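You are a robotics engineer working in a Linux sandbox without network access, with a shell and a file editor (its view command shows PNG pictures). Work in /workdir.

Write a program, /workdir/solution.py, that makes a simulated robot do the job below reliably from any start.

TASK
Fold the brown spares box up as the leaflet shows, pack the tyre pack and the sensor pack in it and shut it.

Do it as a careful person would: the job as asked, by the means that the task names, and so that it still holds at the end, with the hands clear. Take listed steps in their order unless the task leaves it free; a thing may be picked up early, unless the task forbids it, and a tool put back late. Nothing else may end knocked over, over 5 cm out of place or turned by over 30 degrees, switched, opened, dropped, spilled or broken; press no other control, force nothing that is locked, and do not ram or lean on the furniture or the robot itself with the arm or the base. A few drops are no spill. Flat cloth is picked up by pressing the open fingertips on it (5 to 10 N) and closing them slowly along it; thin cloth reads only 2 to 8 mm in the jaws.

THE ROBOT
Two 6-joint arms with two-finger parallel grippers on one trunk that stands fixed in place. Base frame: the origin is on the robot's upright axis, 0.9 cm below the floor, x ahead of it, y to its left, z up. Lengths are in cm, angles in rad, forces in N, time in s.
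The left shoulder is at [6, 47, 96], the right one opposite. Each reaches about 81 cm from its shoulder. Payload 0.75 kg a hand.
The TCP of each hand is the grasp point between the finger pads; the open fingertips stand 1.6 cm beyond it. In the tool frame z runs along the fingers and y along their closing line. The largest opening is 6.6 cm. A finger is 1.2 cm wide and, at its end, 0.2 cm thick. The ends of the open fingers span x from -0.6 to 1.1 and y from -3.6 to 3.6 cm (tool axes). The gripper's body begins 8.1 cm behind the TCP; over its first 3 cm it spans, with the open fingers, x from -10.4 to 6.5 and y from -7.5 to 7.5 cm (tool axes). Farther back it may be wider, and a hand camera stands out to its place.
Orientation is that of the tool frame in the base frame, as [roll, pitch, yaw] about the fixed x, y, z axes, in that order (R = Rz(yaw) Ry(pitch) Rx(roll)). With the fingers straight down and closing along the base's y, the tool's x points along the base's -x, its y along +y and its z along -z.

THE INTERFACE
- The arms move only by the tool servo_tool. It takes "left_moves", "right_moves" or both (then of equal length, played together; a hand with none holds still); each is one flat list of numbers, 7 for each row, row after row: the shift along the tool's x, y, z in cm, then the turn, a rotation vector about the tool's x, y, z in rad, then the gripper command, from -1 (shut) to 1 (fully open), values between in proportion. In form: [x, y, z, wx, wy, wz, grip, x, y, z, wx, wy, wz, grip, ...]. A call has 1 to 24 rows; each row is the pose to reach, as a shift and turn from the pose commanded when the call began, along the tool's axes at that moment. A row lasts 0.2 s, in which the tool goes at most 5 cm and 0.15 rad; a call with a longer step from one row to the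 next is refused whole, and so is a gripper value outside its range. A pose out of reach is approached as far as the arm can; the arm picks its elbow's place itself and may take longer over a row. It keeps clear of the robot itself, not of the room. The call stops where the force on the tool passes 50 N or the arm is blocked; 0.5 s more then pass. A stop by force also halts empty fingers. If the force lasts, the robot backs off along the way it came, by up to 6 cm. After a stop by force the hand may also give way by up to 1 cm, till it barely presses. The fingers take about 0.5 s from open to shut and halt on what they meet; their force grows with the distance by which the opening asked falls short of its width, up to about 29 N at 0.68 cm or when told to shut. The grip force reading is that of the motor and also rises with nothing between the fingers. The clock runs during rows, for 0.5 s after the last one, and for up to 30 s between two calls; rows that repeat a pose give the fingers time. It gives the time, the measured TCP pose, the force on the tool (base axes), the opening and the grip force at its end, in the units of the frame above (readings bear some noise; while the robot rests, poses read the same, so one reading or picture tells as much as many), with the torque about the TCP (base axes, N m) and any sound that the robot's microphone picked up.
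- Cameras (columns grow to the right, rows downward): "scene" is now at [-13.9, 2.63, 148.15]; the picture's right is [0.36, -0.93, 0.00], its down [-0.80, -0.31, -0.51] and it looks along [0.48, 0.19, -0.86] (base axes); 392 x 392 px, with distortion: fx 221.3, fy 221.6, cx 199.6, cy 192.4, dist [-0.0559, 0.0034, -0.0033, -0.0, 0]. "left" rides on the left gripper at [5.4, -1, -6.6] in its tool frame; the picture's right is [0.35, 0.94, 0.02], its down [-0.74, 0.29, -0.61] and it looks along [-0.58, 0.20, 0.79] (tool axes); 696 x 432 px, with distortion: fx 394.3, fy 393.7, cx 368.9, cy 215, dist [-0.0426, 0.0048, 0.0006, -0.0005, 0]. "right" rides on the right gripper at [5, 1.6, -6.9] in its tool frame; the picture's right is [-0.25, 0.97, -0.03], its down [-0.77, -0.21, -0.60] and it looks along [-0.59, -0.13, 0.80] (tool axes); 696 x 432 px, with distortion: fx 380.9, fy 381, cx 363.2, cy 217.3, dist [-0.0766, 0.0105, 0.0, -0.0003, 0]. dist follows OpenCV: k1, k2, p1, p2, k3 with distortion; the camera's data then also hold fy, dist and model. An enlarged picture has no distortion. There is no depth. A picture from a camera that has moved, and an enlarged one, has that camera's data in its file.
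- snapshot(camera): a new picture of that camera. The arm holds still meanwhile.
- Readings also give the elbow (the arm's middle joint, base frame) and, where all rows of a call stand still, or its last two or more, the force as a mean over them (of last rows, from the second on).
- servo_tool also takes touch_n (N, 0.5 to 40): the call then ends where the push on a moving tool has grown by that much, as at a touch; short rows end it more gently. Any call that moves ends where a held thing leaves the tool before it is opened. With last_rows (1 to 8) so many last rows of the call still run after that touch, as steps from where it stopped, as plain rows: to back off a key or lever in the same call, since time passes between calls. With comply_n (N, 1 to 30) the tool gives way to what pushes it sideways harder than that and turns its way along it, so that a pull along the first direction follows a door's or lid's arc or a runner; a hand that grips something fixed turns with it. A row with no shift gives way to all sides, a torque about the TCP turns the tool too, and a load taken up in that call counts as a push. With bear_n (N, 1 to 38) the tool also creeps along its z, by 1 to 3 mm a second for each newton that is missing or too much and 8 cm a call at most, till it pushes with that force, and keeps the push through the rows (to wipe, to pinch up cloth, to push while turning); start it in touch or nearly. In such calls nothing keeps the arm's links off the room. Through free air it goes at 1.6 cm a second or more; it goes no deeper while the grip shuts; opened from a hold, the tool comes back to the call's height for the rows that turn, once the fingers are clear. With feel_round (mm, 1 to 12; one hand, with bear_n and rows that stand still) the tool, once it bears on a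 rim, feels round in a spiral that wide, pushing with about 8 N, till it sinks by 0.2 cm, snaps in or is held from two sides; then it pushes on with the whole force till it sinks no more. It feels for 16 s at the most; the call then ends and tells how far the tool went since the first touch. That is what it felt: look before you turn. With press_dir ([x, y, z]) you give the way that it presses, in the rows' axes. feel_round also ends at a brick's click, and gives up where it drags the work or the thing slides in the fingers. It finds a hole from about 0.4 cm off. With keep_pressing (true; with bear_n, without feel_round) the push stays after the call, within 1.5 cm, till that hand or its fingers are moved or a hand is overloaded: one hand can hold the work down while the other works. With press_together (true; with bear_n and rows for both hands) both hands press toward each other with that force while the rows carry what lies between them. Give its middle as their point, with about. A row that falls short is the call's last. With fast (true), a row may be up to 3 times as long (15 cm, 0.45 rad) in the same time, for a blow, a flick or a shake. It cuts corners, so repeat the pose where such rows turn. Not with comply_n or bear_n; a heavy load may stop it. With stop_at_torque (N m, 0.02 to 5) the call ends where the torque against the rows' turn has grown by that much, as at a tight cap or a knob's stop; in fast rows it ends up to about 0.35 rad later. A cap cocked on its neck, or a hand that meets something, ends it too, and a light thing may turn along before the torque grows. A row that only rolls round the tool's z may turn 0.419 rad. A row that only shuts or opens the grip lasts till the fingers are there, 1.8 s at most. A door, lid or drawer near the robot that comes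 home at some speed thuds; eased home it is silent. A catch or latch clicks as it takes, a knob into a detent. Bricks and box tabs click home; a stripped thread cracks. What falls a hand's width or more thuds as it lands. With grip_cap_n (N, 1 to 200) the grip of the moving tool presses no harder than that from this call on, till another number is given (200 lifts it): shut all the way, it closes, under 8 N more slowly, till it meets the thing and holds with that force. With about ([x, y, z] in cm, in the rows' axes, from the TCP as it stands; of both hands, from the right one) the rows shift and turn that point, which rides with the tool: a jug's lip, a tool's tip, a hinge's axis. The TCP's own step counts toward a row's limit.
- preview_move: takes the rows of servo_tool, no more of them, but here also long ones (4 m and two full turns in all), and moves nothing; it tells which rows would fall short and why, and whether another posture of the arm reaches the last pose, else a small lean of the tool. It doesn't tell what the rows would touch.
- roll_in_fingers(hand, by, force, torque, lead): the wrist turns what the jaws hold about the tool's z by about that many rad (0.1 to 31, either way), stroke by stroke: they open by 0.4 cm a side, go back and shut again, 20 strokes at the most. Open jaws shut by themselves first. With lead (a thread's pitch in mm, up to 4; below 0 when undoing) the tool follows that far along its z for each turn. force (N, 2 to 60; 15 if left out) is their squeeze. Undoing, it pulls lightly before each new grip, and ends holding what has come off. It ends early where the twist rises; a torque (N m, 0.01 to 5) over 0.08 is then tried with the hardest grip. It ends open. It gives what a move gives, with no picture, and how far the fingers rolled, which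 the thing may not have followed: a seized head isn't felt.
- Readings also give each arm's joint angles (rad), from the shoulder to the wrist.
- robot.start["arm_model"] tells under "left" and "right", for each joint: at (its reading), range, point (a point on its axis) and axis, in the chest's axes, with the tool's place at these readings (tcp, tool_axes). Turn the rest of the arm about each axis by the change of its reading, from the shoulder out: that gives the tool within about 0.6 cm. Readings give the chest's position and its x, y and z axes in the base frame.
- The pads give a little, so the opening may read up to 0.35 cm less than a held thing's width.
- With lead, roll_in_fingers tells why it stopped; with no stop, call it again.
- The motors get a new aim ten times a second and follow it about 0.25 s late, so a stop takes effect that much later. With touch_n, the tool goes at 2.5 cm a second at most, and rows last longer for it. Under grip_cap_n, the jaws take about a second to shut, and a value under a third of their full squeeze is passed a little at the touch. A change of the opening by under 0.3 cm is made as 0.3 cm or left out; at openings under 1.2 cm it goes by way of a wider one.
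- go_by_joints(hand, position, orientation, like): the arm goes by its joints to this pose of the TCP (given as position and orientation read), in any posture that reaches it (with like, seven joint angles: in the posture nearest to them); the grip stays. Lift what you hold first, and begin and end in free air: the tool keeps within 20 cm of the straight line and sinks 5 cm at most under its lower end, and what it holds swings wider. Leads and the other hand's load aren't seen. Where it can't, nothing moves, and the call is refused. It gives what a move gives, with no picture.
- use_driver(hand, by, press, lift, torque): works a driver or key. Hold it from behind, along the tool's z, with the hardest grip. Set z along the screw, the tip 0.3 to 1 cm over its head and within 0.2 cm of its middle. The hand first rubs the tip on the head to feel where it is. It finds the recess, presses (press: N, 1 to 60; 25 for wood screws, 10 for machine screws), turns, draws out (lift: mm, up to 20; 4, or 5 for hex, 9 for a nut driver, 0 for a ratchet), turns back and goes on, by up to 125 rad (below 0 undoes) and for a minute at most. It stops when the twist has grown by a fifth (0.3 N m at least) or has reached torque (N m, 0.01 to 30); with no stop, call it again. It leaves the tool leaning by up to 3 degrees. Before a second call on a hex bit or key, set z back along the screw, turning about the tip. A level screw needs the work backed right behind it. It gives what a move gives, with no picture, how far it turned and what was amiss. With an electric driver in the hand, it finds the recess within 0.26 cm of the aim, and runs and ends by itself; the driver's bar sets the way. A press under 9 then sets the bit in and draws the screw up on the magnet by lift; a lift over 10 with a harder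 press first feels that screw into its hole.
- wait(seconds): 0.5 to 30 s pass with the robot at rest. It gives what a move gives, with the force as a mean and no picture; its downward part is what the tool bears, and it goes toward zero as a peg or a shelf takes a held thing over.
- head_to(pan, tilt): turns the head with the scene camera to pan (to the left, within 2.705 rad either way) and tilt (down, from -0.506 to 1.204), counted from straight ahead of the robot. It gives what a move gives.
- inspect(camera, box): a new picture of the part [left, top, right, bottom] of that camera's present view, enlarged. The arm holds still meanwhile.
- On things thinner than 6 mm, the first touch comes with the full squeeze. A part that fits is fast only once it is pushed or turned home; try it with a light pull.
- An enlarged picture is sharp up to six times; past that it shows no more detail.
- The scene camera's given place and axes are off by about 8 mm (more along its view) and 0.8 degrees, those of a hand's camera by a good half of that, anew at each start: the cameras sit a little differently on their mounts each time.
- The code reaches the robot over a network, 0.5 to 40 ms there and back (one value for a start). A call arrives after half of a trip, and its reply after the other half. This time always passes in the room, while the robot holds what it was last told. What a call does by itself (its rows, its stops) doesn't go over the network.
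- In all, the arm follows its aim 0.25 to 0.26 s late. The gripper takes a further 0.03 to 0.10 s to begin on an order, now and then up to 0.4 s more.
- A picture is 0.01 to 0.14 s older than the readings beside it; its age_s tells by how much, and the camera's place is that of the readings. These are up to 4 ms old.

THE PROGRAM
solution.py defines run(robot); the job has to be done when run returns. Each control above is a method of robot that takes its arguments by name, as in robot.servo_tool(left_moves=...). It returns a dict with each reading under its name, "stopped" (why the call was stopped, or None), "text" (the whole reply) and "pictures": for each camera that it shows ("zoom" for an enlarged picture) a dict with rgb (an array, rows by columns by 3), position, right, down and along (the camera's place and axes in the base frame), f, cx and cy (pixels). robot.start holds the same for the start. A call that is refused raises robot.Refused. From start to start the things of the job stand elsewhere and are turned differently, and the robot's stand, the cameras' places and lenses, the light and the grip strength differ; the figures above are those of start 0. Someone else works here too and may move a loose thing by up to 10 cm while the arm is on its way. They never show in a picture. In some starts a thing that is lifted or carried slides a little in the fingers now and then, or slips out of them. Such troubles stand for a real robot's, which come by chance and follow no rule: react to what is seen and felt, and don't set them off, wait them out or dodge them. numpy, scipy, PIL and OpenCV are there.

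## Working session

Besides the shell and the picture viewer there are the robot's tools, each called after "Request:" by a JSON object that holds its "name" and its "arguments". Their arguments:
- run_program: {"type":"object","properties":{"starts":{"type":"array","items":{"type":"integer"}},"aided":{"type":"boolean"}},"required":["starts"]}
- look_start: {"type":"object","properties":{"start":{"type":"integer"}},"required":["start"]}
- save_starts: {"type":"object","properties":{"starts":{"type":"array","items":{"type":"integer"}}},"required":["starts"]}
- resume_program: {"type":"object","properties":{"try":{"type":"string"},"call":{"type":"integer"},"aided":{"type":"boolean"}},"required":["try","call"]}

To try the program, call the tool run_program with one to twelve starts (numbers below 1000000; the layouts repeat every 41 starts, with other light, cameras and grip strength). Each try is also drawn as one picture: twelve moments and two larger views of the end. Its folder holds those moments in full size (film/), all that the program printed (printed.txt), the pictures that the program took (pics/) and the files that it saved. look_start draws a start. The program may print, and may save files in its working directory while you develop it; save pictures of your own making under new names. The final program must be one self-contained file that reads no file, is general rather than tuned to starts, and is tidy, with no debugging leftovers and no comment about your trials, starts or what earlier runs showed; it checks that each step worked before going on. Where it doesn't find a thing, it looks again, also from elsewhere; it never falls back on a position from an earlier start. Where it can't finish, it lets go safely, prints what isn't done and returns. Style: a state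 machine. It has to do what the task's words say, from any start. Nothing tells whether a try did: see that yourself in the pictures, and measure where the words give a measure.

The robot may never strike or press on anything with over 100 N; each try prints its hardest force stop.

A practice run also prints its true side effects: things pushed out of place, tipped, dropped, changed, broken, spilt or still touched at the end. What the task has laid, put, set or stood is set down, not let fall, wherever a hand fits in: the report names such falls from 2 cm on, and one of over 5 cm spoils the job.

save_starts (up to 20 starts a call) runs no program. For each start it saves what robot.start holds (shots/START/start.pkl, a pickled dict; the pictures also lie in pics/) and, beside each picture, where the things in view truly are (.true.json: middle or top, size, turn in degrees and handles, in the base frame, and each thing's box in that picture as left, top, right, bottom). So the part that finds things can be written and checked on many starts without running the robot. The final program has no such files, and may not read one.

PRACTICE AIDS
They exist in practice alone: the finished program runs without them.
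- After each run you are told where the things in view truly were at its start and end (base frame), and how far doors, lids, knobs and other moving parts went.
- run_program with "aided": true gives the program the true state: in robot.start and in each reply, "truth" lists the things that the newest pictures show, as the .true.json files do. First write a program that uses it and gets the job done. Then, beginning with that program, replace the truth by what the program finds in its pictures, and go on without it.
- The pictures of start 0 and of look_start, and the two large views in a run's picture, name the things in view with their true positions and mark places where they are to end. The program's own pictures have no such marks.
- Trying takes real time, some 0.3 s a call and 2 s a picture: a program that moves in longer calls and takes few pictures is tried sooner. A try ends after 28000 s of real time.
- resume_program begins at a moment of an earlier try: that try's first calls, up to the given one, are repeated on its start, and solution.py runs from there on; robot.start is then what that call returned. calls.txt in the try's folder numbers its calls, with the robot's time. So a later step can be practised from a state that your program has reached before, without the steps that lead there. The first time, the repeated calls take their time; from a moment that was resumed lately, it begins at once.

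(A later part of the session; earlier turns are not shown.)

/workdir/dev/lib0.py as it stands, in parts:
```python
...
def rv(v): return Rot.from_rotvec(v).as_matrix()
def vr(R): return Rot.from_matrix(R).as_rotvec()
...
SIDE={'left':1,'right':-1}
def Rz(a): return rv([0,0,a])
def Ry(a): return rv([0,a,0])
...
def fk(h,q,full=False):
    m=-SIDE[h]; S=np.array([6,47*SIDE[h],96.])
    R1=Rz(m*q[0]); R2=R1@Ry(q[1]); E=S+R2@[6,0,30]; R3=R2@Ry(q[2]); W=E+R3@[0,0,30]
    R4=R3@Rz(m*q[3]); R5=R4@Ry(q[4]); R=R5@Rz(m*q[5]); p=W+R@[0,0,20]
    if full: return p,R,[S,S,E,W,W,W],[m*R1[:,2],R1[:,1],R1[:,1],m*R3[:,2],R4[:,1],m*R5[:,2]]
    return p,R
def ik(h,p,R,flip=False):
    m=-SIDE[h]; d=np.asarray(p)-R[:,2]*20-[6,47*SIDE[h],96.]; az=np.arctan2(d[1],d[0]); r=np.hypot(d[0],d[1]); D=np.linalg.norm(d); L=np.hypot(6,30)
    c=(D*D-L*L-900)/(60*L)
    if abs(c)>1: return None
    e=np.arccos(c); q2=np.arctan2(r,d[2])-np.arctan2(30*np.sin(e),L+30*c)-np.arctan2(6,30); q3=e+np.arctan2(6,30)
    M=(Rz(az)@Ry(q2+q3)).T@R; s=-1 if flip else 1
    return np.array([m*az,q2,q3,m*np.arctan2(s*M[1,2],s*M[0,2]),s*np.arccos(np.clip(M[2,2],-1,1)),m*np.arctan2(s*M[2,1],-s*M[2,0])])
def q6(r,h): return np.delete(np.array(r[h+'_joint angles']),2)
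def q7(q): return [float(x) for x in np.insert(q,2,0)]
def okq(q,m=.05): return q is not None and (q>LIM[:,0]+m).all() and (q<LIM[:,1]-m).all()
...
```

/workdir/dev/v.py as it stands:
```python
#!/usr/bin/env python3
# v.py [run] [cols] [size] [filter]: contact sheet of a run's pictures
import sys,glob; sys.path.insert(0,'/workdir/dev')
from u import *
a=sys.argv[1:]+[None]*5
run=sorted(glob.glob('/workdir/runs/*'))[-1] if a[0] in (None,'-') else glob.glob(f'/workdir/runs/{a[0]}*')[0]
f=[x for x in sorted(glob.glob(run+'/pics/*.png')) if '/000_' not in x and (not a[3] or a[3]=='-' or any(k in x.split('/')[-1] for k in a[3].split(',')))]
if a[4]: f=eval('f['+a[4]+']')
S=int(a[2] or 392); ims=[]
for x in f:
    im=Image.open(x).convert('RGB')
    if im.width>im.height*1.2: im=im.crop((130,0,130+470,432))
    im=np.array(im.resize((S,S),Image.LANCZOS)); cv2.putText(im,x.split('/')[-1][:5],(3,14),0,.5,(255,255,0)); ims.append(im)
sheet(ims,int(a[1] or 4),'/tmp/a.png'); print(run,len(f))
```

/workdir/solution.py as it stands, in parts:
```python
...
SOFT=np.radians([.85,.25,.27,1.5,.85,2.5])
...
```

View /workdir/runs/013_start18/film.png

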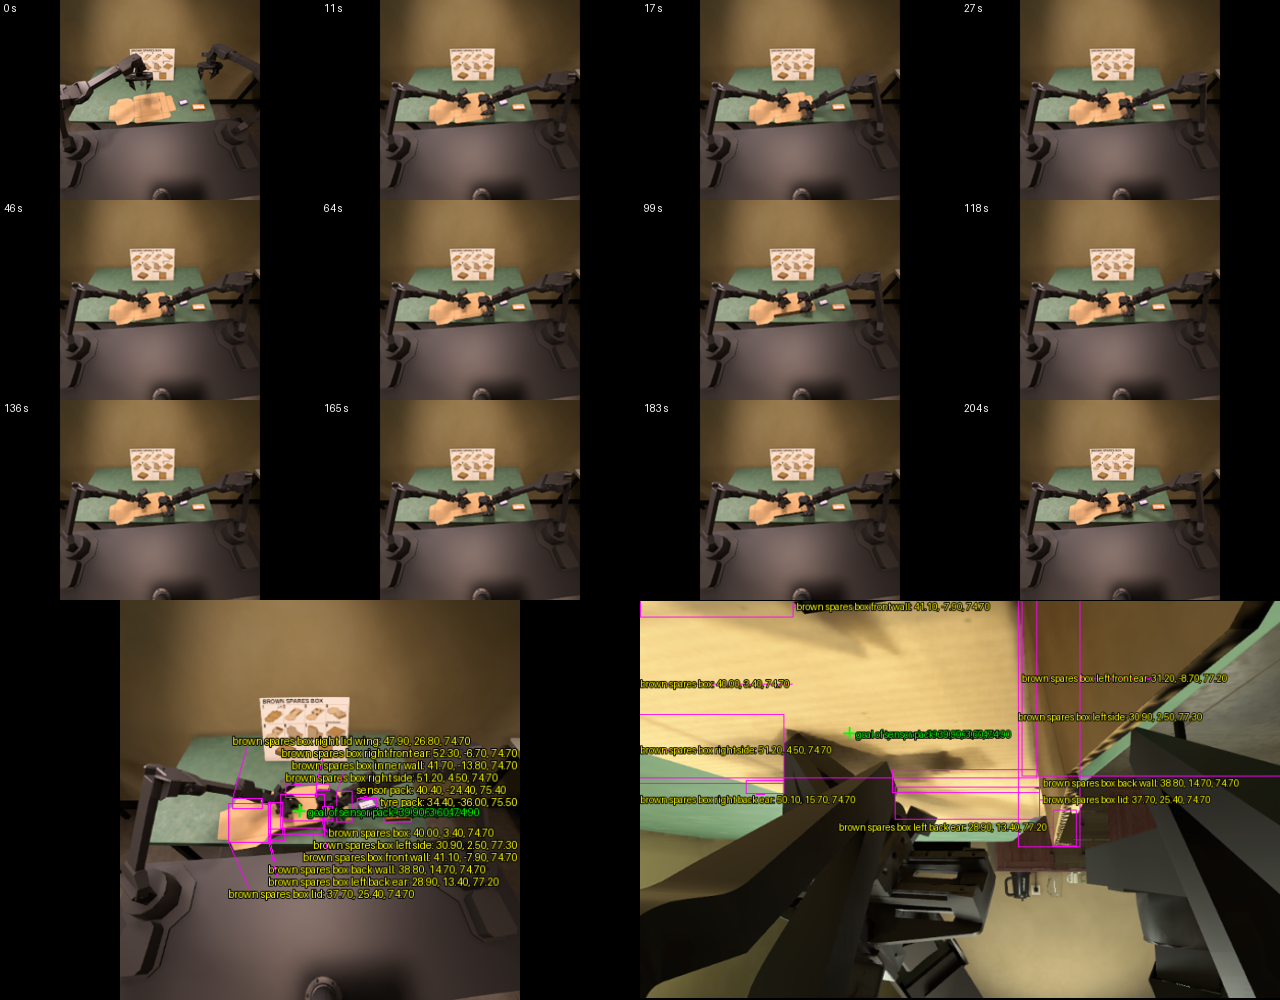

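```bash
cd /workdir/dev; cat > lib2.py <<'E'
import builtins
OUT=open('out.txt','w')
def print(*a): builtins.print(*a,file=OUT,flush=True)
def grav(h,q):
    p,R,pt,ax=fk(h,q,True); S,E,W=pt[0],pt[2],pt[3]
    ms=[(1,(S+E)/2,.8),(2,E+(W-E)*.35,.35),(3,E+(W-E)*.8,.45),(4,W+R[:,2]*4,.2),(5,W+R@[-1.5,0,9],.6)]
    return np.array([sum(ax[j]@np.cross(c-pt[j],[0,0,-m*9.81])/100 for k,c,m in ms if k>=j) for j in range(6)])
SAG=np.radians([0,.172,.11,1.5,.85,0]); DEAD=np.radians([.29,.62,.45,.1,.1,.33]); SOFT=np.radians([.85,.25,.27,1.5,.85,2.5])
CAL={18:{'left':np.radians([1.09,.41,-.47,-3.42,.47,2.06]),'right':np.radians([-.68,.26,-.57,.98,1.3,-.28])}}
TIP=np.array([.15,0,1.6])
NAMES={'right side':'RS','left side':'LS','right front ear':'RFE','left front ear':'LFE','right back ear':'RBE','left back ear':'LBE','front wall':'FW','wall top':'WT','inner wall':'IW','back wall':'BW','lid':'LID','right lid wing':'RW','left lid wing':'LW','lid flap':'FL'}
rad=np.radians
def cosd(a): return np.cos(rad(a))
def sind(a): return np.sin(rad(a))
def hand(az,tilt,bank=0,flip=False):
    "tip leads toward az by tilt (about the closing line), then toward the left of az by bank"
    R=Rz(rad(az))@rv([rad(bank),0,0])@Ry(np.pi-rad(tilt)); return R@Rz(np.pi) if flip else R
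def low(R): return .45*abs(R[2,0])+.2*abs(R[2,1])
class K:
    "key pose: point p of finger `side` (0 = between the tips), orientation, opening, force"
    def __init__(s,p,R,w=0,F=(0,0,0),side=0):
        s.R=R; s.w=w; s.F=np.array(F,float); s.p=np.array(p,float)-R[:,1]*side*w/2
class Rig:
    def __init__(s,robot,start=18,z0=74.58):
        s.robot=robot; s.r=robot.start; s.off=CAL[start]; s.T={}; s.z0=z0; s.n=0
        s.cmd={}; s.key={}; s.qd={}; s.sg={h:np.zeros(6) for h in SIDE}; s.keep(robot.start); s.n=0
        s.scene=s.keep(robot.snapshot(camera='scene'))['pictures']['scene']; s.rebox()
    def keep(s,r):
        s.n+=1
        for t in r.get('truth',[]): s.T[t['name']]=t
        s.last=[t['name'] for t in r.get('truth',[])]
        if 'left_position' in r: s.r=r
        x=[l for l in r['text'].split('\n') if l and not l.startswith(('t:','left_','right_','chest','head','truth'))]
        if x and not r['pictures'] and s.n>1: print('  MSG',x)
        return r
    def rebox(s):
        t=s.T['brown spares box']; old=(s.B,s.Y) if hasattr(s,'B') else None
        s.B=np.array([*t['centre'][:2],s.z0]); s.Y=Rz(rad(t['yaw']))
        if old:
            for k in s.key.values(): k.p=s.Y.T@(old[1]@k.p+old[0]-s.B); k.R=s.Y.T@old[1]@k.R; k.F=s.Y.T@old[1]@k.F
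    def ang(s,n):
        return s.T['brown spares box '+{v:k for k,v in NAMES.items()}[n]]['now']
    def state(s):
        t=s.T['brown spares box']
        return ' '.join('%s=%.0f'%(v,s.T['brown spares box '+k]['now']) for k,v in NAMES.items() if 'brown spares box '+k in s.last and abs(s.T['brown spares box '+k]['now'])>.4)+' |box %s %d %d'%((s.Y.T@(t['centre']-s.B)).round(1),round(t['yaw']-np.degrees(vr(s.Y)[2])),t['tilt'])
    def true(s,h):
        p,R=fk(h,q6(s.r,h)+s.off[h]); return s.Y.T@(p+R@TIP-s.B),s.Y.T@R
    def show(s,tag='',*hs):
        o=''
        for h in hs:
            p,R=s.true(h); o+=' %s p%s e%s w%.2f'%(h[0],p.round(1),(p-s.key[h].p).round(1),s.r[h+'_width'])
        print('#%d t%.0f'%(s.n,s.r['t']),tag,o,s.state())
    def want(s,h,p,R):
        R=s.Y@R; q=ik(h,s.Y@p+s.B-R@TIP,R)
        if q is None: raise Exception(f'unreachable {h} {p}')
        q=q-s.off[h]
        if not okq(q,0): raise Exception(f'limit {h} {p} {q}')
        return q
    def command(s,h,p,R,F,dF=None):
        q=s.want(h,p,R); p,R,pt,ax=fk(h,q,True); J=np.array([np.cross(ax[j],p+R@TIP-pt[j])/100 for j in range(6)])
        d=(q-s.qd[h])/rad(.08)
        if dF is not None: d=d+J@(s.Y@dF)/[.15,.5,.35,.05,.05,.05]
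        s.sg[h]=np.clip(s.sg[h]+d,-1,1); s.qd[h]=q
        return fk(h,q-SAG*grav(h,q)+DEAD*s.sg[h]+SOFT*(J@(s.Y@F)))
    def fly(s,h,k):
        q=s.want(h,k.p,k.R); s.qd[h]=q6(s.r,h); p,R=s.command(h,k.p,k.R,k.F)
        s.keep(s.robot.go_by_joints(hand=h,position=p.tolist(),orientation=Rot.from_matrix(R).as_euler('xyz').tolist(),like=q7(q)))
        s.cmd[h]=(p,R); s.key[h]=K(k.p,k.R,s.key[h].w if h in s.key else s.r[h+'_width'])
    def mv(s,left=None,right=None,step=1.5,turn=.09,hold=1,**kw):
        W={h:([w] if isinstance(w,K) else w) for h,w in (('left',left),('right',right)) if w is not None}; rows={h:[] for h in W}
        for i in range(max(map(len,W.values()))):
            nx={h:w[min(i,len(w)-1)] for h,w in W.items()}; cur=s.key
            m=max(1,*[int(np.ceil(max(np.linalg.norm(nx[h].p-cur[h].p)/step,np.linalg.norm(vr(cur[h].R.T@nx[h].R))/turn,np.linalg.norm(nx[h].F-cur[h].F)/6)-1e-6)) for h in W])
            for h in W:
                a,b=cur[h],nx[h]; d=vr(a.R.T@b.R); still=np.linalg.norm(a.p-b.p)<.01
                for t in np.arange(1,m+1)/m:
                    rows[h].append((*s.command(h,a.p+(b.p-a.p)*t,a.R@rv(d*t),a.F+(b.F-a.F)*t,(b.F-a.F)/m if still else None),a.w+(b.w-a.w)*t))
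                s.key[h]=K(b.p,b.R,b.w,b.F)
        for h in W: rows[h]+=[rows[h][-1]]*hold
        for i in range(0,len(rows[h]),24):
            a={}
            for h in W:
                p0,R0=s.cmd[h]; part=rows[h][i:i+24]; s.cmd[h]=part[-1][:2]
                a[h+'_moves']=[float(x) for p,R,w in part for x in (*(R0.T@(p-p0)),*vr(R0.T@R),np.clip(w/3.3-1,-1,1))]
            r=s.keep(s.robot.servo_tool(**a,**kw))
            if r['stopped']:
                print('STOPPED',r['stopped'])
                for h in W: s.cmd[h]=(np.array(r[h+'_position']),Rot.from_euler('xyz',r[h+'_orientation']).as_matrix())
                break
        return r
    def do(s,h,k,tag=None,**kw):
        r=s.mv(**{h:k},**kw)
        if tag is not None: s.show(tag,h)
        return r
    def wait(s,t):
        while t>0: s.keep(s.robot.wait(seconds=min(t,30))); t-=30
    def z(s,p=(0,0,2),size=36):
        c=s.scene; d=s.Y@np.asarray(p,float)+s.B-c['position']; z=d@c['along']; x=d@c['right']/z; y=d@c['down']/z; k=1+c['dist'][0]*(x*x+y*y)
        u=c['f']*x*k+c['cx']; v=c['f']*y*k+c['cy']; h=size/2*c['f']/z
        return s.keep(s.robot.inspect(camera='scene',box=[int(max(0,u-h)),int(max(0,v-h)),int(min(392,u+h)),int(min(392,v+h))]))
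    def snap(s,h): return s.keep(s.robot.snapshot(camera=h))
    def up(s,h,z=10,**kw):
        k=s.key[h]; s.do(h,[K(k.p,k.R,k.w),K([*k.p[:2],z],k.R,k.w)],step=2,**kw)
    def hold(s,h,u,v,N=20,tilt=35,az=None,w=0,Fh=(0,0)):
        R=hand(az if az is not None else -80*SIDE[h],tilt)
        s.fly(h,K([u,v,9],R)); s.do(h,K([u,v,1.8],R,w),hold=0); s.do(h,[K([u,v,.3+low(R)],R,w),K([u,v,.3+low(R)],R,w,[*Fh,-N])],step=.6)
    def press(s,h,F):
        k=s.key[h]; s.do(h,K(k.p,k.R,k.w,F))
E
cat > s1.py <<'E'
def side(b,s,hold=30,top=128,lift=True):
    "s=-1 near, +1 far"
    R=hand(90,40,5*s); V=-4.5; fs=-s*np.sign(R[0,1])*-1
    def k(r,z,F=(0,0,0)): return K([s*r,V,z+low(R)],R,6.6,[-s*F[0],0,F[2]],fs)
    def edge(a,N): return k(8.65+5.27*cosd(a),.12+5.27*sind(a),[N*cosd(a),0,2.5-.6*N*sind(a)])
    def face(a,T=5,r=3.8): return k(8.65+r*cosd(a)+.15*sind(a),.25+r*sind(a)-.15*cosd(a),[T*sind(a),0,T*cosd(a)])
    b.press('left',[3*s,0,-28])
    b.fly('right',k(14.4,9)); b.do('right',k(14.4,1),hold=0); b.do('right',[k(14.3,.2),k(13.95,.12)],'edge',step=.3)
    b.do('right',[k(13.95,.12,F) for F in ([2,0,0],[4,0,-6],[8,0,-6],[12,0,-3],[12,0,-3])],'push')
    b.do('right',[edge(a,12) for a in range(5,51,5)],'arc')
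    b.do('right',[k(14,5),k(15,4),k(14.6,.5),k(13.8,.5)],'under',step=1)
    b.press('left',[1*s,0,-18])
    b.do('right',[face(a) for a in np.linspace(15,top,20)],'fold'); b.z()
    b.wait(hold); b.show('held')
    b.do('right',[face(a,3) for a in np.linspace(top,95,5)]+[k(11,5.5),k(12,9)],'free')
def run(robot):
    b=Rig(robot)
    b.hold('left',0,3)
    side(b,-1,30,124); side(b,1,90,124)
    b.up('left'); b.z(); b.show('end')
E
cat > mk <<'E'
#!/bin/bash
cd /workdir/dev; cat lib0.py lib2.py "$@" > ../solution.py
E
chmod +x mk; ./mk s1.py; python3 -c "
exec(open('../solution.py').read())
R=hand(90,40,-5); print(R); builtins.print(R)"; rm -f out.txt
```

```text
[[ 0.06 -1.    0.07]
 [-0.77  0.    0.64]
 [-0.64 -0.09 -0.76]]
```

Request:
{"name": "run_program", "arguments": {"starts": [18], "aided": true}}

```text
start 18: the program ran to its end; ended at 176 s after 32 calls; force stops 0; side effects: none; picture: runs/014_start18/film.png
truly, at the start (base frame, cm): brown spares box middle [39.9, 3.4, 74.7], turned 6.0 degrees; tyre pack middle [34.4, -36.0, 75.5], turned -93.0 degrees; brown spares box inside top [39.8, 3.5, 74.9], turned 6.0 degrees; sensor pack middle [40.4, -24.4, 75.4], turned 104.0 degrees; brown spares box back wall middle [38.7, 14.6, 74.7], turned to -0.0 degrees (shut 90.0, open 0.0); brown spares box left side middle [28.6, 2.2, 74.7], turned to 0.0 degrees (shut 90.0, open 0.0); brown spares box left back ear middle [27.5, 13.4, 74.7], turned to 0.0 degrees (shut 90.0, open 0.0); brown spares box right side middle [51.1, 4.5, 74.7], turned to -0.0 degrees (shut 90.0, open 0.0); brown spares box front wall middle [41.0, -7.9, 74.7], turned to -0.0 degrees (shut 90.0, open 0.0); brown spares box left front ear middle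 [29.8, -9.0, 74.7], turned to -0.0 degrees (shut 90.0, open 0.0); brown spares box right back ear middle [49.9, 15.7, 74.7], turned to 0.0 degrees (shut 90.0, open 0.0); brown spares box lid middle [37.6, 25.4, 74.7], turned to 0.0 degrees (shut 90.0, open 0.0); brown spares box left lid wing middle [27.4, 24.7, 74.7], turned to 0.0 degrees (shut 90.0, open 0.0); brown spares box wall top middle [41.3, -10.9, 74.7], turned to -0.0 degrees (shut 90.0, open 0.0); brown spares box inner wall middle [41.6, -13.8, 74.7], turned to -0.0 degrees (shut 90.0, open 0.0); brown spares box right front ear middle [52.2, -6.7, 74.7], turned to -0.0 degrees (shut 90.0, open 0.0)
truly, at the end (base frame, cm): brown spares box middle [40.0, 3.4, 74.7], turned 6.0 degrees; tyre pack middle [34.4, -36.0, 75.5], turned -93.0 degrees; brown spares box inside top [39.9, 3.5, 74.9], turned 6.0 degrees; sensor pack middle [40.4, -24.4, 75.4], turned 104.0 degrees; brown spares box right side middle [49.0, 4.3, 77.3], turned to 79.7 degrees (shut 90.0, open 0.0); brown spares box right front ear middle [50.2, -6.9, 77.3], turned to -0.0 degrees (shut 90.0, open 0.0); brown spares box left side middle [30.6, 2.4, 77.3], turned to 74.5 degrees (shut 90.0, open 0.0); brown spares box back wall middle [38.8, 14.6, 74.7], turned to 0.0 degrees (shut 90.0, open 0.0); brown spares box right back ear middle [47.9, 15.5, 77.3], turned to -0.0 degrees (shut 90.0, open 0.0); brown spares box left back ear middle [29.5, 13.6, 77.3], turned to 0.0 degrees (shut 90.0, open 0.0); brown spares box front wall middle [41.1, -7.9, 74.7], turned to 0.0 degrees (shut 90.0, open 0.0); brown spares box wall top middle [41.4, -10.9, 74.7], turned to -0.0 degrees (shut 90.0, open 0.0); brown spares box inner wall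 middle [41.7, -13.8, 74.7], turned to 0.0 degrees (shut 90.0, open 0.0); brown spares box left front ear middle [31.8, -8.8, 77.3], turned to 0.0 degrees (shut 90.0, open 0.0); brown spares box lid middle [37.7, 25.4, 74.7], turned to -0.0 degrees (shut 90.0, open 0.0); brown spares box left lid wing middle [27.5, 24.7, 74.7], turned to 0.0 degrees (shut 90.0, open 0.0)
truly, parts that move: brown spares box back wall turns from 90 (shut) to 0 (open) degrees: -0 at the start, -0 to -0 on the way, 0 at the end; brown spares box left side turns from 90 (shut) to 0 (open) degrees: 0 at the start, 0 to 125.8 on the way, 74.5 at the end; brown spares box left back ear turns from 90 (shut) to 0 (open) degrees: 0 at the start, 0 to 0 on the way, 0 at the end; brown spares box right side turns from 90 (shut) to 0 (open) degrees: -0 at the start, -0 to 134.1 on the way, 79.7 at the end; brown spares box front wall turns from 90 (shut) to 0 (open) degrees: -0 at the start, -0 to -0 on the way, 0 at the end; brown spares box left front ear turns from 90 (shut) to 0 (open) degrees: -0 at the start, -0 to -0 on the way, 0 at the end; brown spares box right back ear turns from 90 (shut) to 0 (open) degrees: 0 at the start, 0 to 0 on the way, -0 at the end; brown spares box lid turns from 90 (shut) to 0 (open) degrees: 0 at the start, 0 to 0 on the way, -0 at the end
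```

```bash
cd /workdir; dev/o; python3 dev/v.py - 3 392 zoom
```

```text
  MSG ["left joints allow a turn about the tool's z of: [1.396, -4.538]"]
  MSG ["left joints allow a turn about the tool's z of: [1.396, -4.712]"]
  MSG ["left joints allow a turn about the tool's z of: [1.396, -4.712]"]
  MSG ["right joints allow a turn about the tool's z of: [5.236, -0.873]"]
  MSG ["right joints allow a turn about the tool's z of: [5.236, -0.873]"]
#8 t13 edge  r p[-10.7  -4.4   0.8] e[-0.   0.1  0.1] w6.60  |box [-0.  -0.1  0.1] 0 0
  MSG ["right joints allow a turn about the tool's z of: [5.236, -0.873]"]
#9 t15 push  r p[-10.5  -4.4   0.8] e[0.2 0.1 0. ] w6.60  |box [0.  0.  0.1] 0 0
  MSG ["right joints allow a turn about the tool's z of: [4.887, -1.047]"]
#10 t17 arc  r p[-9.2 -4.5  4.2] e[-0.4  0.  -0.5] w6.60 LS=42 |box [0.  0.  0.1] 0 0
  MSG ["right joints allow a turn about the tool's z of: [5.236, -0.873]"]
#11 t20 under  r p[-10.7  -4.6   1.1] e[-0.2 -0.1 -0. ] w6.60 LS=16 |box [0.  0.  0.1] 0 0
  MSG ["left joints allow a turn about the tool's z of: [1.396, -4.712]"]
  MSG ["right joints allow a turn about the tool's z of: [4.887, -1.222]"]
#13 t26 fold  r p[-2.8 -4.5  4.5] e[0.6 0.  0.4] w6.60 LS=125 |box [ 0.1 -0.   0.1] 0 0
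#15 t57 held  LS=126 |box [ 0.1 -0.   0.1] 0 0
  MSG ["right joints allow a turn about the tool's z of: [4.712, -1.396]"]
#16 t59 free  r p[-8.7 -4.5  9.3] e[-0.   0.  -0.3] w6.60 LS=74 |box [ 0.1 -0.   0.1] 0 0
  MSG ["left joints allow a turn about the tool's z of: [1.396, -4.712]"]
  MSG ["right joints allow a turn about the tool's z of: [4.363, -1.571]"]
  MSG ["right joints allow a turn about the tool's z of: [4.363, -1.571]"]
#20 t66 edge  r p[10.7 -4.6  0.6] e[ 0.1 -0.1 -0.1] w6.60 LS=74 |box [0.1 0.1 0.1] 0 0
  MSG ["right joints allow a turn about the tool's z of: [4.363, -1.571]"]
#21 t68 push  r p[10.7 -4.7  0.7] e[ 0.1 -0.2 -0. ] w6.60 LS=74 |box [ 0.1 -0.   0.1] 0 0
  MSG ["right joints allow a turn about the tool's z of: [4.363, -1.571]"]
#22 t71 arc  r p[ 8.8 -4.7  4.8] e[ 0.  -0.2  0.1] w6.60 RS=52 LS=74 |box [0.  0.  0.1] 0 0
  MSG ["right joints allow a turn about the tool's z of: [4.363, -1.571]"]
#23 t74 under  r p[10.4 -4.7  0.8] e[-0.1 -0.2 -0.3] w6.60 RS=22 LS=74 |box [0.  0.  0.1] 0 0
  MSG ["left joints allow a turn about the tool's z of: [1.396, -4.712]"]
  MSG ["right joints allow a turn about the tool's z of: [4.538, -1.571]"]
#25 t80 fold  r p[ 3.1 -4.5  3.7] e[-0.2  0.  -0.4] w6.60 RS=132 LS=74 |box [ 0.1 -0.   0.1] 0 0
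#29 t171 held  RS=134 LS=74 |box [0.  0.  0.1] 0 0
  MSG ["right joints allow a turn about the tool's z of: [4.363, -1.745]"]
#30 t174 free  r p[ 8.4 -4.4  9.4] e[-0.3  0.1 -0.2] w6.60 RS=80 LS=74 |box [0.  0.  0.1] 0 0
  MSG ["left joints allow a turn about the tool's z of: [1.92, -4.189]"]
#32 t176 end  RS=80 LS=74 |box [ 0.1 -0.   0.1] 0 0
/workdir/runs/014_start18 3
```

```bash
cd /workdir/dev; sed -i "s/not l.startswith(('t:','left_','right_','chest','head','truth'))/not l.startswith(('t:','left_','right_','chest','head','truth','left joints','right joints'))/" lib2.py
sed -i '/^def run/,$d' s1.py
cat > s2.py <<'E'
def ear(b,s,e,top=152,al=77,hold=3):
    h='left' if e>0 else 'right'; R=hand(-90*e,35)
    n=np.array([-s*sind(al),0,cosd(al)]); H=np.array([s*(8.65+2.5*cosd(al)),8.3*e,.15+2.5*sind(al)]); E=np.array([0,e,0.])
    def at(a,gap=.45,T=0,r=4.2):
        m=sind(a)*E-cosd(a)*n
        return K(H+r*(cosd(a)*E+sind(a)*n)+gap*m,R,0,-m*T)
    k=at(0,2.2); b.fly(h,K([*k.p[:2],9],R)); b.do(h,k,hold=0)
    b.do(h,[at(a,.5,2.5) for a in np.arange(0,91,10)],'90',hold=0)
    b.do(h,[at(a,.4,2.5) for a in np.linspace(100,top,6)],'top'); b.z(); b.wait(hold)
    k=at(top,1.2); b.do(h,[k,K([*k.p[:2],9],R)],'free')
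E
cat > r.py <<'E'
def run(robot):
    b=Rig(robot)
    b.fly('left',K([0,14,12],hand(-90,35)))
    b.hold('right',0,-3,15,30)
    ear(b,-1,1); ear(b,1,1)
    b.up('right'); b.fly('right',K([0,-14,12],hand(90,35)))
    b.hold('left',0,3,15,30)
    ear(b,-1,-1); ear(b,1,-1)
    b.up('left'); b.z(); b.show('end')
E
./mk s2.py r.py; tail -3 ../runs/014_start18/calls.txt
```

```text
30 173.8 s servo_tool
31 176.3 s servo_tool
32 176.3 s inspect
```

Request:
{"name": "resume_program", "arguments": {"try": "014_start18", "call": 32, "aided": true}}

```text
start 18: the program ran to its end; ended at 243 s after 40 calls; force stops 0; side effects: none; picture: runs/015_start18/film.png
truly, at the start (base frame, cm): brown spares box middle [39.9, 3.4, 74.7], turned 6.0 degrees; tyre pack middle [34.4, -36.0, 75.5], turned -93.0 degrees; brown spares box inside top [39.8, 3.5, 74.9], turned 6.0 degrees; sensor pack middle [40.4, -24.4, 75.4], turned 104.0 degrees; brown spares box back wall middle [38.7, 14.6, 74.7], turned to -0.0 degrees (shut 90.0, open 0.0); brown spares box left side middle [28.6, 2.2, 74.7], turned to 0.0 degrees (shut 90.0, open 0.0); brown spares box left back ear middle [27.5, 13.4, 74.7], turned to 0.0 degrees (shut 90.0, open 0.0); brown spares box right side middle [51.1, 4.5, 74.7], turned to -0.0 degrees (shut 90.0, open 0.0); brown spares box front wall middle [41.0, -7.9, 74.7], turned to -0.0 degrees (shut 90.0, open 0.0); brown spares box left front ear middle [29.8, -9.0, 74.7], turned to -0.0 degrees (shut 90.0, open 0.0); brown spares box right back ear middle [49.9, 15.7, 74.7], turned to 0.0 degrees (shut 90.0, open 0.0); brown spares box lid middle [37.6, 25.4, 74.7], turned to 0.0 degrees (shut 90.0, open 0.0); brown spares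 box left lid wing middle [27.4, 24.7, 74.7], turned to 0.0 degrees (shut 90.0, open 0.0); brown spares box wall top middle [41.3, -10.9, 74.7], turned to -0.0 degrees (shut 90.0, open 0.0); brown spares box inner wall middle [41.6, -13.8, 74.7], turned to -0.0 degrees (shut 90.0, open 0.0); brown spares box right front ear middle [52.2, -6.7, 74.7], turned to -0.0 degrees (shut 90.0, open 0.0)
truly, at the end (base frame, cm): brown spares box middle [40.0, 3.3, 74.7], turned 6.0 degrees; tyre pack middle [34.4, -36.0, 75.5], turned -93.0 degrees; brown spares box inside top [40.0, 3.4, 74.9], turned 6.0 degrees; sensor pack middle [40.4, -24.4, 75.4], turned 104.0 degrees; brown spares box right front ear middle [47.6, -4.5, 78.2], turned to 86.0 degrees (shut 90.0, open 0.0); brown spares box right side middle [49.5, 4.2, 77.2], turned to 71.2 degrees (shut 90.0, open 0.0); brown spares box left back ear middle [32.2, 10.9, 78.3], turned to 88.7 degrees (shut 90.0, open 0.0); brown spares box right back ear middle [45.9, 12.4, 78.2], turned to 86.8 degrees (shut 90.0, open 0.0); brown spares box front wall middle [41.2, -8.0, 74.7], turned to 0.0 degrees (shut 90.0, open 0.0); brown spares box left side middle [30.4, 2.3, 77.2], turned to 66.7 degrees (shut 90.0, open 0.0); brown spares box back wall middle [38.9, 14.5, 74.7], turned to -0.0 degrees (shut 90.0, open 0.0); brown spares box wall top middle [41.5, -11.0, 74.7], turned to -0.0 degrees (shut 90.0, open 0.0); brown spares box left front ear middle [33.9, -5.7, 78.3], turned to 89.8 degrees (shut 90.0, open 0.0); brown spares box inner wall middle [41.8, -13.9, 74.7], turned to -0.0 degrees (shut 90.0, open 0.0); brown spares box lid middle [37.8, 25.3, 74.7], turned to -0.0 degrees (shut 90.0, open 0.0);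 brown spares box left lid wing middle [27.6, 24.6, 74.7], turned to 0.0 degrees (shut 90.0, open 0.0)
truly, parts that move: brown spares box back wall turns from 90 (shut) to 0 (open) degrees: -0 at the start, -0 to -0 on the way, -0 at the end; brown spares box left side turns from 90 (shut) to 0 (open) degrees: 0 at the start, 0 to 125.8 on the way, 66.7 at the end; brown spares box left back ear turns from 90 (shut) to 0 (open) degrees: 0 at the start, 0 to 155.5 on the way, 88.7 at the end; brown spares box right side turns from 90 (shut) to 0 (open) degrees: -0 at the start, -0 to 134.1 on the way, 71.2 at the end; brown spares box front wall turns from 90 (shut) to 0 (open) degrees: -0 at the start, -0 to -0 on the way, 0 at the end; brown spares box left front ear turns from 90 (shut) to 0 (open) degrees: -0 at the start, -0 to 157.1 on the way, 89.8 at the end; brown spares box right back ear turns from 90 (shut) to 0 (open) degrees: 0 at the start, 0 to 152.2 on the way, 86.8 at the end; brown spares box lid turns from 90 (shut) to 0 (open) degrees: 0 at the start, 0 to 0 on the way, -0 at the end
```

```bash
cd /workdir; dev/o; python3 dev/v.py - 3 392 zoom
```

```text
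#8 t187 90  l p[-5.4  8.6  3.5] e[-0.3 -0.2 -0. ] w0.00 RS=80 LS=74 LBE=92 |box [0.  0.  0.1] 0 0
#9 t189 top  l p[-7.7  4.7  3. ] e[-0.8 -0.1 -0.1] w0.00 RS=80 LS=68 LBE=156 |box [0.  0.  0.1] 0 0
#12 t195 free  l p[-6.1  5.2  8.8] e[ 0.2  0.  -0.2] w0.00 RS=80 LS=68 LBE=89 |box [0.  0.  0.1] 0 0
#15 t200 90  l p[4.8 8.5 3.6] e[-0.4 -0.3  0.1] w0.00 RS=79 LS=68 RBE=94 LBE=89 |box [-0.  -0.1  0.1] 0 0
#16 t202 top  l p[7.3 4.8 3.2] e[0.3 0.1 0.1] w0.00 RS=71 LS=68 RBE=152 LBE=89 |box [-0.  -0.1  0.1] 0 0
#19 t207 free  l p[6.4 5.2 8.7] e[ 0.1  0.1 -0.3] w0.00 RS=70 LS=68 RBE=87 LBE=89 |box [-0.  -0.1  0.1] 0 0
#27 t221 90  r p[-5.3 -8.4  3.7] e[-0.2  0.4  0.1] w0.00 RS=70 LS=74 LFE=94 RBE=87 LBE=89 |box [-0.  -0.1  0.1] 0 0
#28 t222 top  r p[-7.7 -4.4  3.1] e[-0.7  0.4  0. ] w0.00 RS=70 LS=67 LFE=157 RBE=87 LBE=89 |box [-0.  -0.1  0.1] 0 0
#31 t228 free  r p[-6.  -5.2  8.8] e[ 0.2 -0.1 -0.2] w0.00 RS=70 LS=67 LFE=90 RBE=87 LBE=89 |box [-0.  -0.1  0.1] 0 0
#34 t234 90  r p[ 4.6 -8.1  3.7] e[-0.5  0.7  0.1] w0.00 RS=78 LS=67 RFE=100 LFE=90 RBE=87 LBE=89 |box [-0.  -0.1  0.1] 0 0
#35 t236 top  r p[ 7.1 -4.8  3.4] e[0.2 0.  0.3] w0.00 RS=72 LS=67 RFE=151 LFE=90 RBE=87 LBE=89 |box [-0.  -0.1  0.1] 0 0
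#38 t241 free  r p[ 6.1 -5.   8.8] e[-0.1  0.1 -0.2] w0.00 RS=71 LS=67 RFE=86 LFE=90 RBE=87 LBE=89 |box [-0.  -0.1  0.1] 0 0
#40 t243 end  RS=71 LS=67 RFE=86 LFE=90 RBE=87 LBE=89 |box [-0.  -0.1  0.1] 0 0
/workdir/runs/015_start18 6
```

View /tmp/a.png

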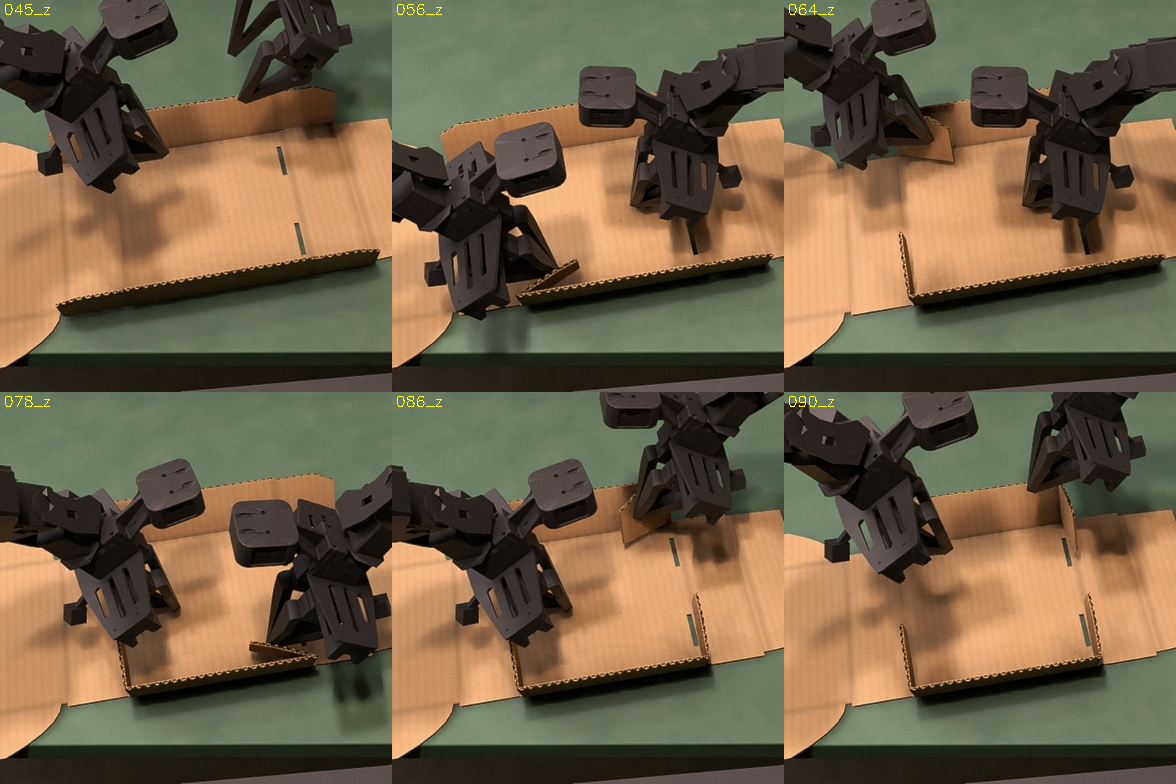

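```bash
cd /workdir/dev; 
cat > s3.py <<'E'
def dd(a): return np.array([0,-cosd(a),sind(a)])
def flap_point(a,t,rho,gap): return np.array([0,-8.65,.15])+5.32*dd(a)+.68*dd(a+t)+rho*dd(a+2*t)+gap*dd(a+2*t-90)
def front(b):
    h='right'
    def k(p,lean,w=0,F=(0,0,0)):
        R=hand(0,0,lean); return K(p,R,w,F,np.sign(R[1,1]))
    b.fly(h,k([0,-20.6,9],25)); b.do(h,k([0,-20.6,1.2],25),hold=0); b.do(h,[k([0,-20.5,.3],25),k([0,-19.9,.2],25)],'edge',step=.3)
    b.do(h,[k([0,-19.9,.2],25,0,F) for F in ([0,3,-2],[0,7,-3],[0,7,-1])],'push')
    b.do(h,[k(flap_point(a,.4*a,5.2,0)+[0,0,.05],25,0,7*-dd(a*1.3)+[0,0,2]) for a in np.arange(2,19,2)],'arc')
    b.do(h,[k(flap_point(a,t,r,.3),l,0,3*dd(a+2*t+90)) for a,t,r,l in ((24,10,4.6,35),(35,14,3.8,45),(50,22,3.5,50))],'curl'); b.z((0,-6,3))
    b.do(h,[k(flap_point(a,t,3.5,.3),l,w,5*dd(a+2*t+90)) for a,t,l,w in ((62,32,50,1),(72,45,43,4.2))],'over'); b.z((0,-6,3))
    b.do(h,[k(flap_point(a,t,3.5,.3),l,w,F) for a,t,l,w,F in ((78,55,23,4.3,[0,2,-7]),)],'level'); b.z((0,-6,3))
    b.do(h,[k(flap_point(a,t,3.5,.3),l,w,F) for a,t,l,w,F in ((84,66,5,3.9,[0,2,-7]),)],'down'); b.z((0,-6,3))
    R=hand(0,0,0)
    b.do(h,[K([0,-7.7,2.4],R,2.8,[0,0,-4])],'deep'); b.z((0,-6,3))
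    b.do(h,[K([0,-8.1,1.8],R,1.8,[0,0,-1]),K([0,-8.3,1.8],R,0)],'pinch',hold=5); b.z((0,-6,3))
    b.do(h,[K([0,-8.3,1.8],R,4),K([0,-8.3,1.8],R,4),K([0,-8.3,9],R,4)],'free'); b.z((0,-6,3))
E
cat > r.py <<'E'
def run(robot):
    b=Rig(robot)
    b.hold('left',0,2,26,45)
    front(b)
    b.up('left'); b.z(); b.show('end')
E
./mk s3.py r.py; tail -3 ../runs/015_start18/calls.txt
```

```text
70 240.8 s servo_tool
71 243.1 s servo_tool
72 243.1 s inspect
```

```bash
cd /workdir/dev; sed -i "s/    b.hold('left',0,2,26,45)/    b.fly('right',K([0,-20,11],hand(0,0,25))); b.hold('left',0,2,26,45)/" r.py; ./mk s3.py r.py
```

```text
(no output)
```

Request:
{"name": "resume_program", "arguments": {"try": "015_start18", "call": 72, "aided": true}}

```text
start 18: the program ran to its end; ended at 273 s after 26 calls; force stops 0; side effects: none; picture: runs/016_start18/film.png
truly, at the start (base frame, cm): brown spares box middle [39.9, 3.4, 74.7], turned 6.0 degrees; tyre pack middle [34.4, -36.0, 75.5], turned -93.0 degrees; brown spares box inside top [39.8, 3.5, 74.9], turned 6.0 degrees; sensor pack middle [40.4, -24.4, 75.4], turned 104.0 degrees; brown spares box back wall middle [38.7, 14.6, 74.7], turned to -0.0 degrees (shut 90.0, open 0.0); brown spares box left side middle [28.6, 2.2, 74.7], turned to 0.0 degrees (shut 90.0, open 0.0); brown spares box left back ear middle [27.5, 13.4, 74.7], turned to 0.0 degrees (shut 90.0, open 0.0); brown spares box right side middle [51.1, 4.5, 74.7], turned to -0.0 degrees (shut 90.0, open 0.0); brown spares box front wall middle [41.0, -7.9, 74.7], turned to -0.0 degrees (shut 90.0, open 0.0); brown spares box left front ear middle [29.8, -9.0, 74.7], turned to -0.0 degrees (shut 90.0, open 0.0); brown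 spares box right back ear middle [49.9, 15.7, 74.7], turned to 0.0 degrees (shut 90.0, open 0.0); brown spares box lid middle [37.6, 25.4, 74.7], turned to 0.0 degrees (shut 90.0, open 0.0); brown spares box left lid wing middle [27.4, 24.7, 74.7], turned to 0.0 degrees (shut 90.0, open 0.0); brown spares box wall top middle [41.3, -10.9, 74.7], turned to -0.0 degrees (shut 90.0, open 0.0); brown spares box inner wall middle [41.6, -13.8, 74.7], turned to -0.0 degrees (shut 90.0, open 0.0); brown spares box right front ear middle [52.2, -6.7, 74.7], turned to -0.0 degrees (shut 90.0, open 0.0)
truly, at the end (base frame, cm): brown spares box middle [40.1, 3.2, 74.7], turned 6.0 degrees; tyre pack middle [34.4, -36.0, 75.5], turned -93.0 degrees; brown spares box inside top [40.1, 3.4, 74.9], turned 6.0 degrees; sensor pack middle [40.4, -24.4, 75.4], turned 104.0 degrees; brown spares box right front ear middle [47.6, -4.5, 78.2], turned to 86.0 degrees (shut 90.0, open 0.0); brown spares box left front ear middle [34.0, -5.8, 78.3], turned to 89.8 degrees (shut 90.0, open 0.0); brown spares box front wall middle [41.2, -8.0, 74.7], turned to 0.0 degrees (shut 90.0, open 0.0); brown spares box left back ear middle [32.2, 11.1, 78.3], turned to 83.5 degrees (shut 90.0, open 0.0); brown spares box wall top middle [41.5, -11.0, 74.7], turned to -0.0 degrees (shut 90.0, open 0.0); brown spares box left side middle [30.4, 2.3, 77.2], turned to 67.0 degrees (shut 90.0, open 0.0); brown spares box right side middle [49.5, 4.2, 77.2], turned to 71.2 degrees (shut 90.0, open 0.0); brown spares box back wall middle [38.9, 14.5, 74.7], turned to -0.0 degrees (shut 90.0, open 0.0); brown spares box inner wall middle [41.8, -13.9, 74.7], turned to -0.0 degrees (shut 90.0, open 0.0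); brown spares box lid middle [37.8, 25.3, 74.7], turned to 0.0 degrees (shut 90.0, open 0.0); brown spares box left lid wing middle [27.6, 24.6, 74.7], turned to 0.0 degrees (shut 90.0, open 0.0); brown spares box right lid wing middle [48.0, 26.6, 74.7], turned to 0.0 degrees (shut 90.0, open 0.0)
truly, parts that move: brown spares box back wall turns from 90 (shut) to 0 (open) degrees: -0 at the start, -0 to -0 on the way, -0 at the end; brown spares box left side turns from 90 (shut) to 0 (open) degrees: 0 at the start, 0 to 74.5 on the way, 67 at the end; brown spares box left back ear turns from 90 (shut) to 0 (open) degrees: 0 at the start, 0 to 155.5 on the way, 83.5 at the end; brown spares box right side turns from 90 (shut) to 0 (open) degrees: -0 at the start, -0 to 79.7 on the way, 71.2 at the end; brown spares box front wall turns from 90 (shut) to 0 (open) degrees: -0 at the start, -0 to -0 on the way, 0 at the end; brown spares box left front ear turns from 90 (shut) to 0 (open) degrees: -0 at the start, -0 to 157.1 on the way, 89.8 at the end; brown spares box right back ear turns from 90 (shut) to 0 (open) degrees: 0 at the start, 0 to 152.2 on the way, 86.8 at the end; brown spares box lid turns from 90 (shut) to 0 (open) degrees: 0 at the start, 0 to 0 on the way, 0 at the end
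```

```bash
cd /workdir; dev/o; python3 dev/v.py - 4 392 zoom -8:
```

```text
#8 t255 edge  r p[ -0.  -20.    0.3] e[-0.  -0.1  0.1] w0.00 RS=71 LS=67 RFE=86 LFE=90 RBE=87 LBE=84 |box [0.  0.  0.1] 0 0
#9 t256 push  r p[ -1.  -18.1   0.5] e[-1.   1.8  0.3] w0.00 RS=71 LS=67 RFE=86 LFE=90 RBE=87 LBE=84 |box [0.  0.  0.1] 0 0
#10 t259 arc  r p[ -1.  -17.    5.1] e[-1.   1.7  0.2] w0.00 RS=71 LS=67 RFE=86 LFE=90 RBE=87 LBE=84 |box [0.  0.  0.1] 0 0
#11 t261 curl  r p[ -0.4 -11.6   8.8] e[-0.4  0.7  0.4] w0.00 RS=71 LS=67 RFE=86 LFE=90 RBE=87 LBE=84 |box [0.  0.  0.1] 0 0
#13 t262 over  r p[-0.5 -8.1  5.2] e[-0.5  0.2 -0.6] w4.19 RS=71 LS=67 RFE=86 LFE=90 RBE=87 LBE=84 |box [0.  0.  0.1] 0 0
#15 t264 level  r p[-0.9 -7.7  3.7] e[-0.9  0.  -1.1] w4.19 RS=71 LS=67 RFE=86 LFE=90 RBE=87 LBE=84 |box [0.  0.  0.1] 0 0
#17 t266 down  r p[-0.8 -7.3  2.9] e[-0.8  0.3 -0.9] w3.89 RS=71 LS=67 RFE=86 LFE=90 RBE=87 LBE=84 |box [0.  0.  0.1] 0 0
#19 t266 deep  r p[-0.2 -8.   1.9] e[-0.2 -0.3 -0.5] w2.81 RS=71 LS=67 RFE=86 LFE=90 RBE=87 LBE=84 |box [0.  0.  0.1] 0 0
#21 t268 pinch  r p[ 0.  -8.4  1.5] e[ 0.  -0.1 -0.3] w0.00 RS=71 LS=67 RFE=86 LFE=90 RBE=87 LBE=84 |box [0.  0.  0.1] 0 0
#23 t271 free  r p[ 0.  -8.4  8.9] e[ 0.  -0.1 -0.1] w3.99 RS=71 LS=67 RFE=86 LFE=90 RBE=87 LBE=84 |box [0.  0.  0.1] 0 0
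#26 t273 end  RS=71 LS=67 RFE=86 LFE=90 RBE=87 LBE=84 |box [ 0.1 -0.1  0.1] 0 0
/workdir/runs/016_start18 8
```

View /tmp/a.png

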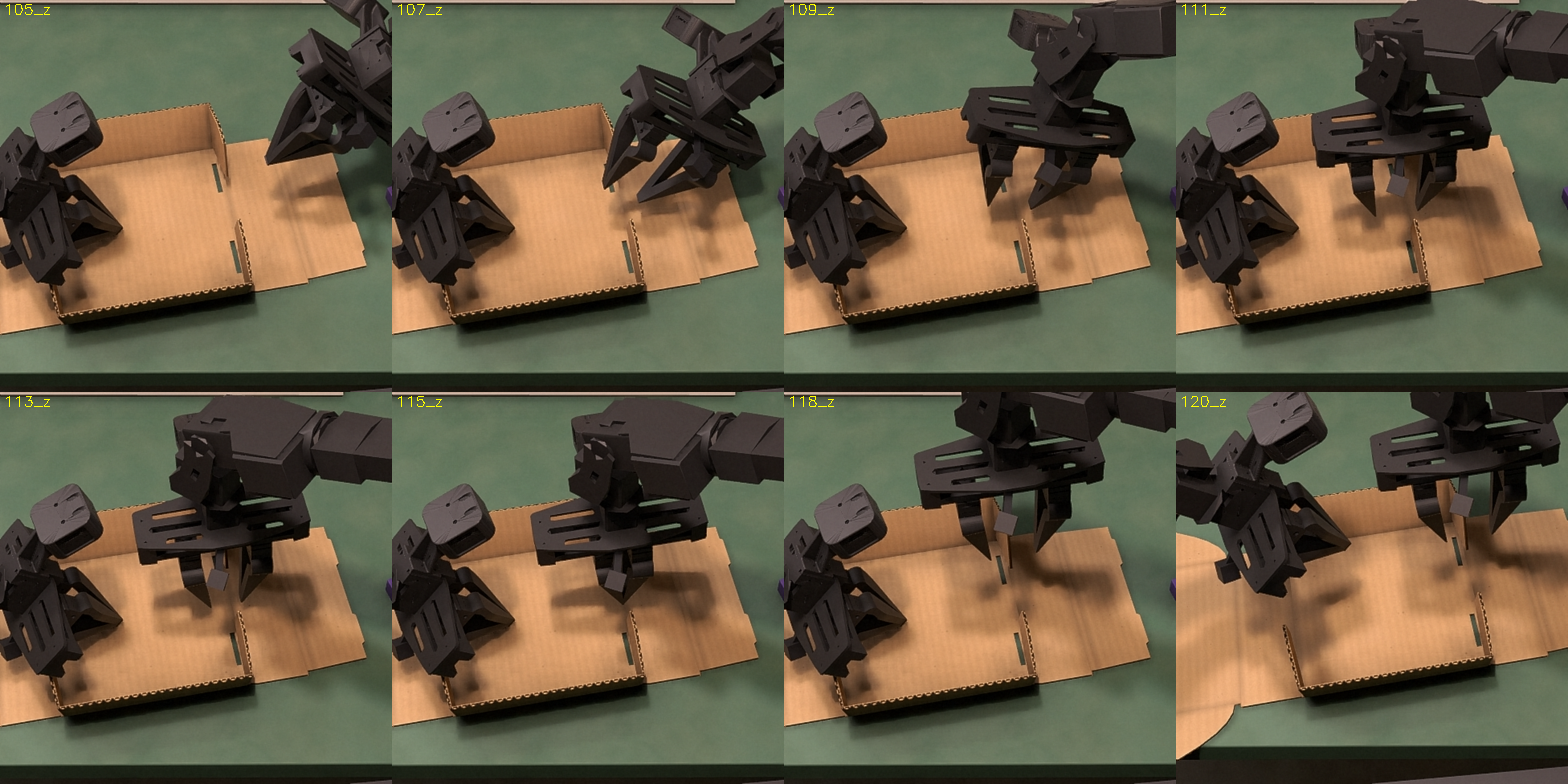

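```bash
cd /workdir/dev; python3 - <<'E'
s=open('s3.py').read()
a=s.index("    b.fly(h,k([0,-20.6,9]"); e=s.index("    b.do(h,[k(flap_point(a,t,r,.3)")
s=s[:a]+'''    L=16
    b.fly(h,k([0,-20.4,9],L)); b.do(h,k([0,-20.4,1.2],L),hold=0); b.do(h,[k([0,-20.3,.1],L),k([0,-20.3,.1],L,0,[0,0,-5])],'table',step=.3)
    b.do(h,[k([0,-19.9,.1],L,0,F) for F in ([0,3,-5],[0,6,-5],[0,9,-4],[0,10,-2])],'push')
    b.do(h,[k(flap_point(a,.4*a,5.2,0),L,0,9*-dd(a*1.3)+[0,0,2]) for a in np.arange(2,19,2)],'arc')
'''+s[e:]
open('s3.py','w').write(s)
E
./mk s3.py r.py
```

```text
(no output)
```

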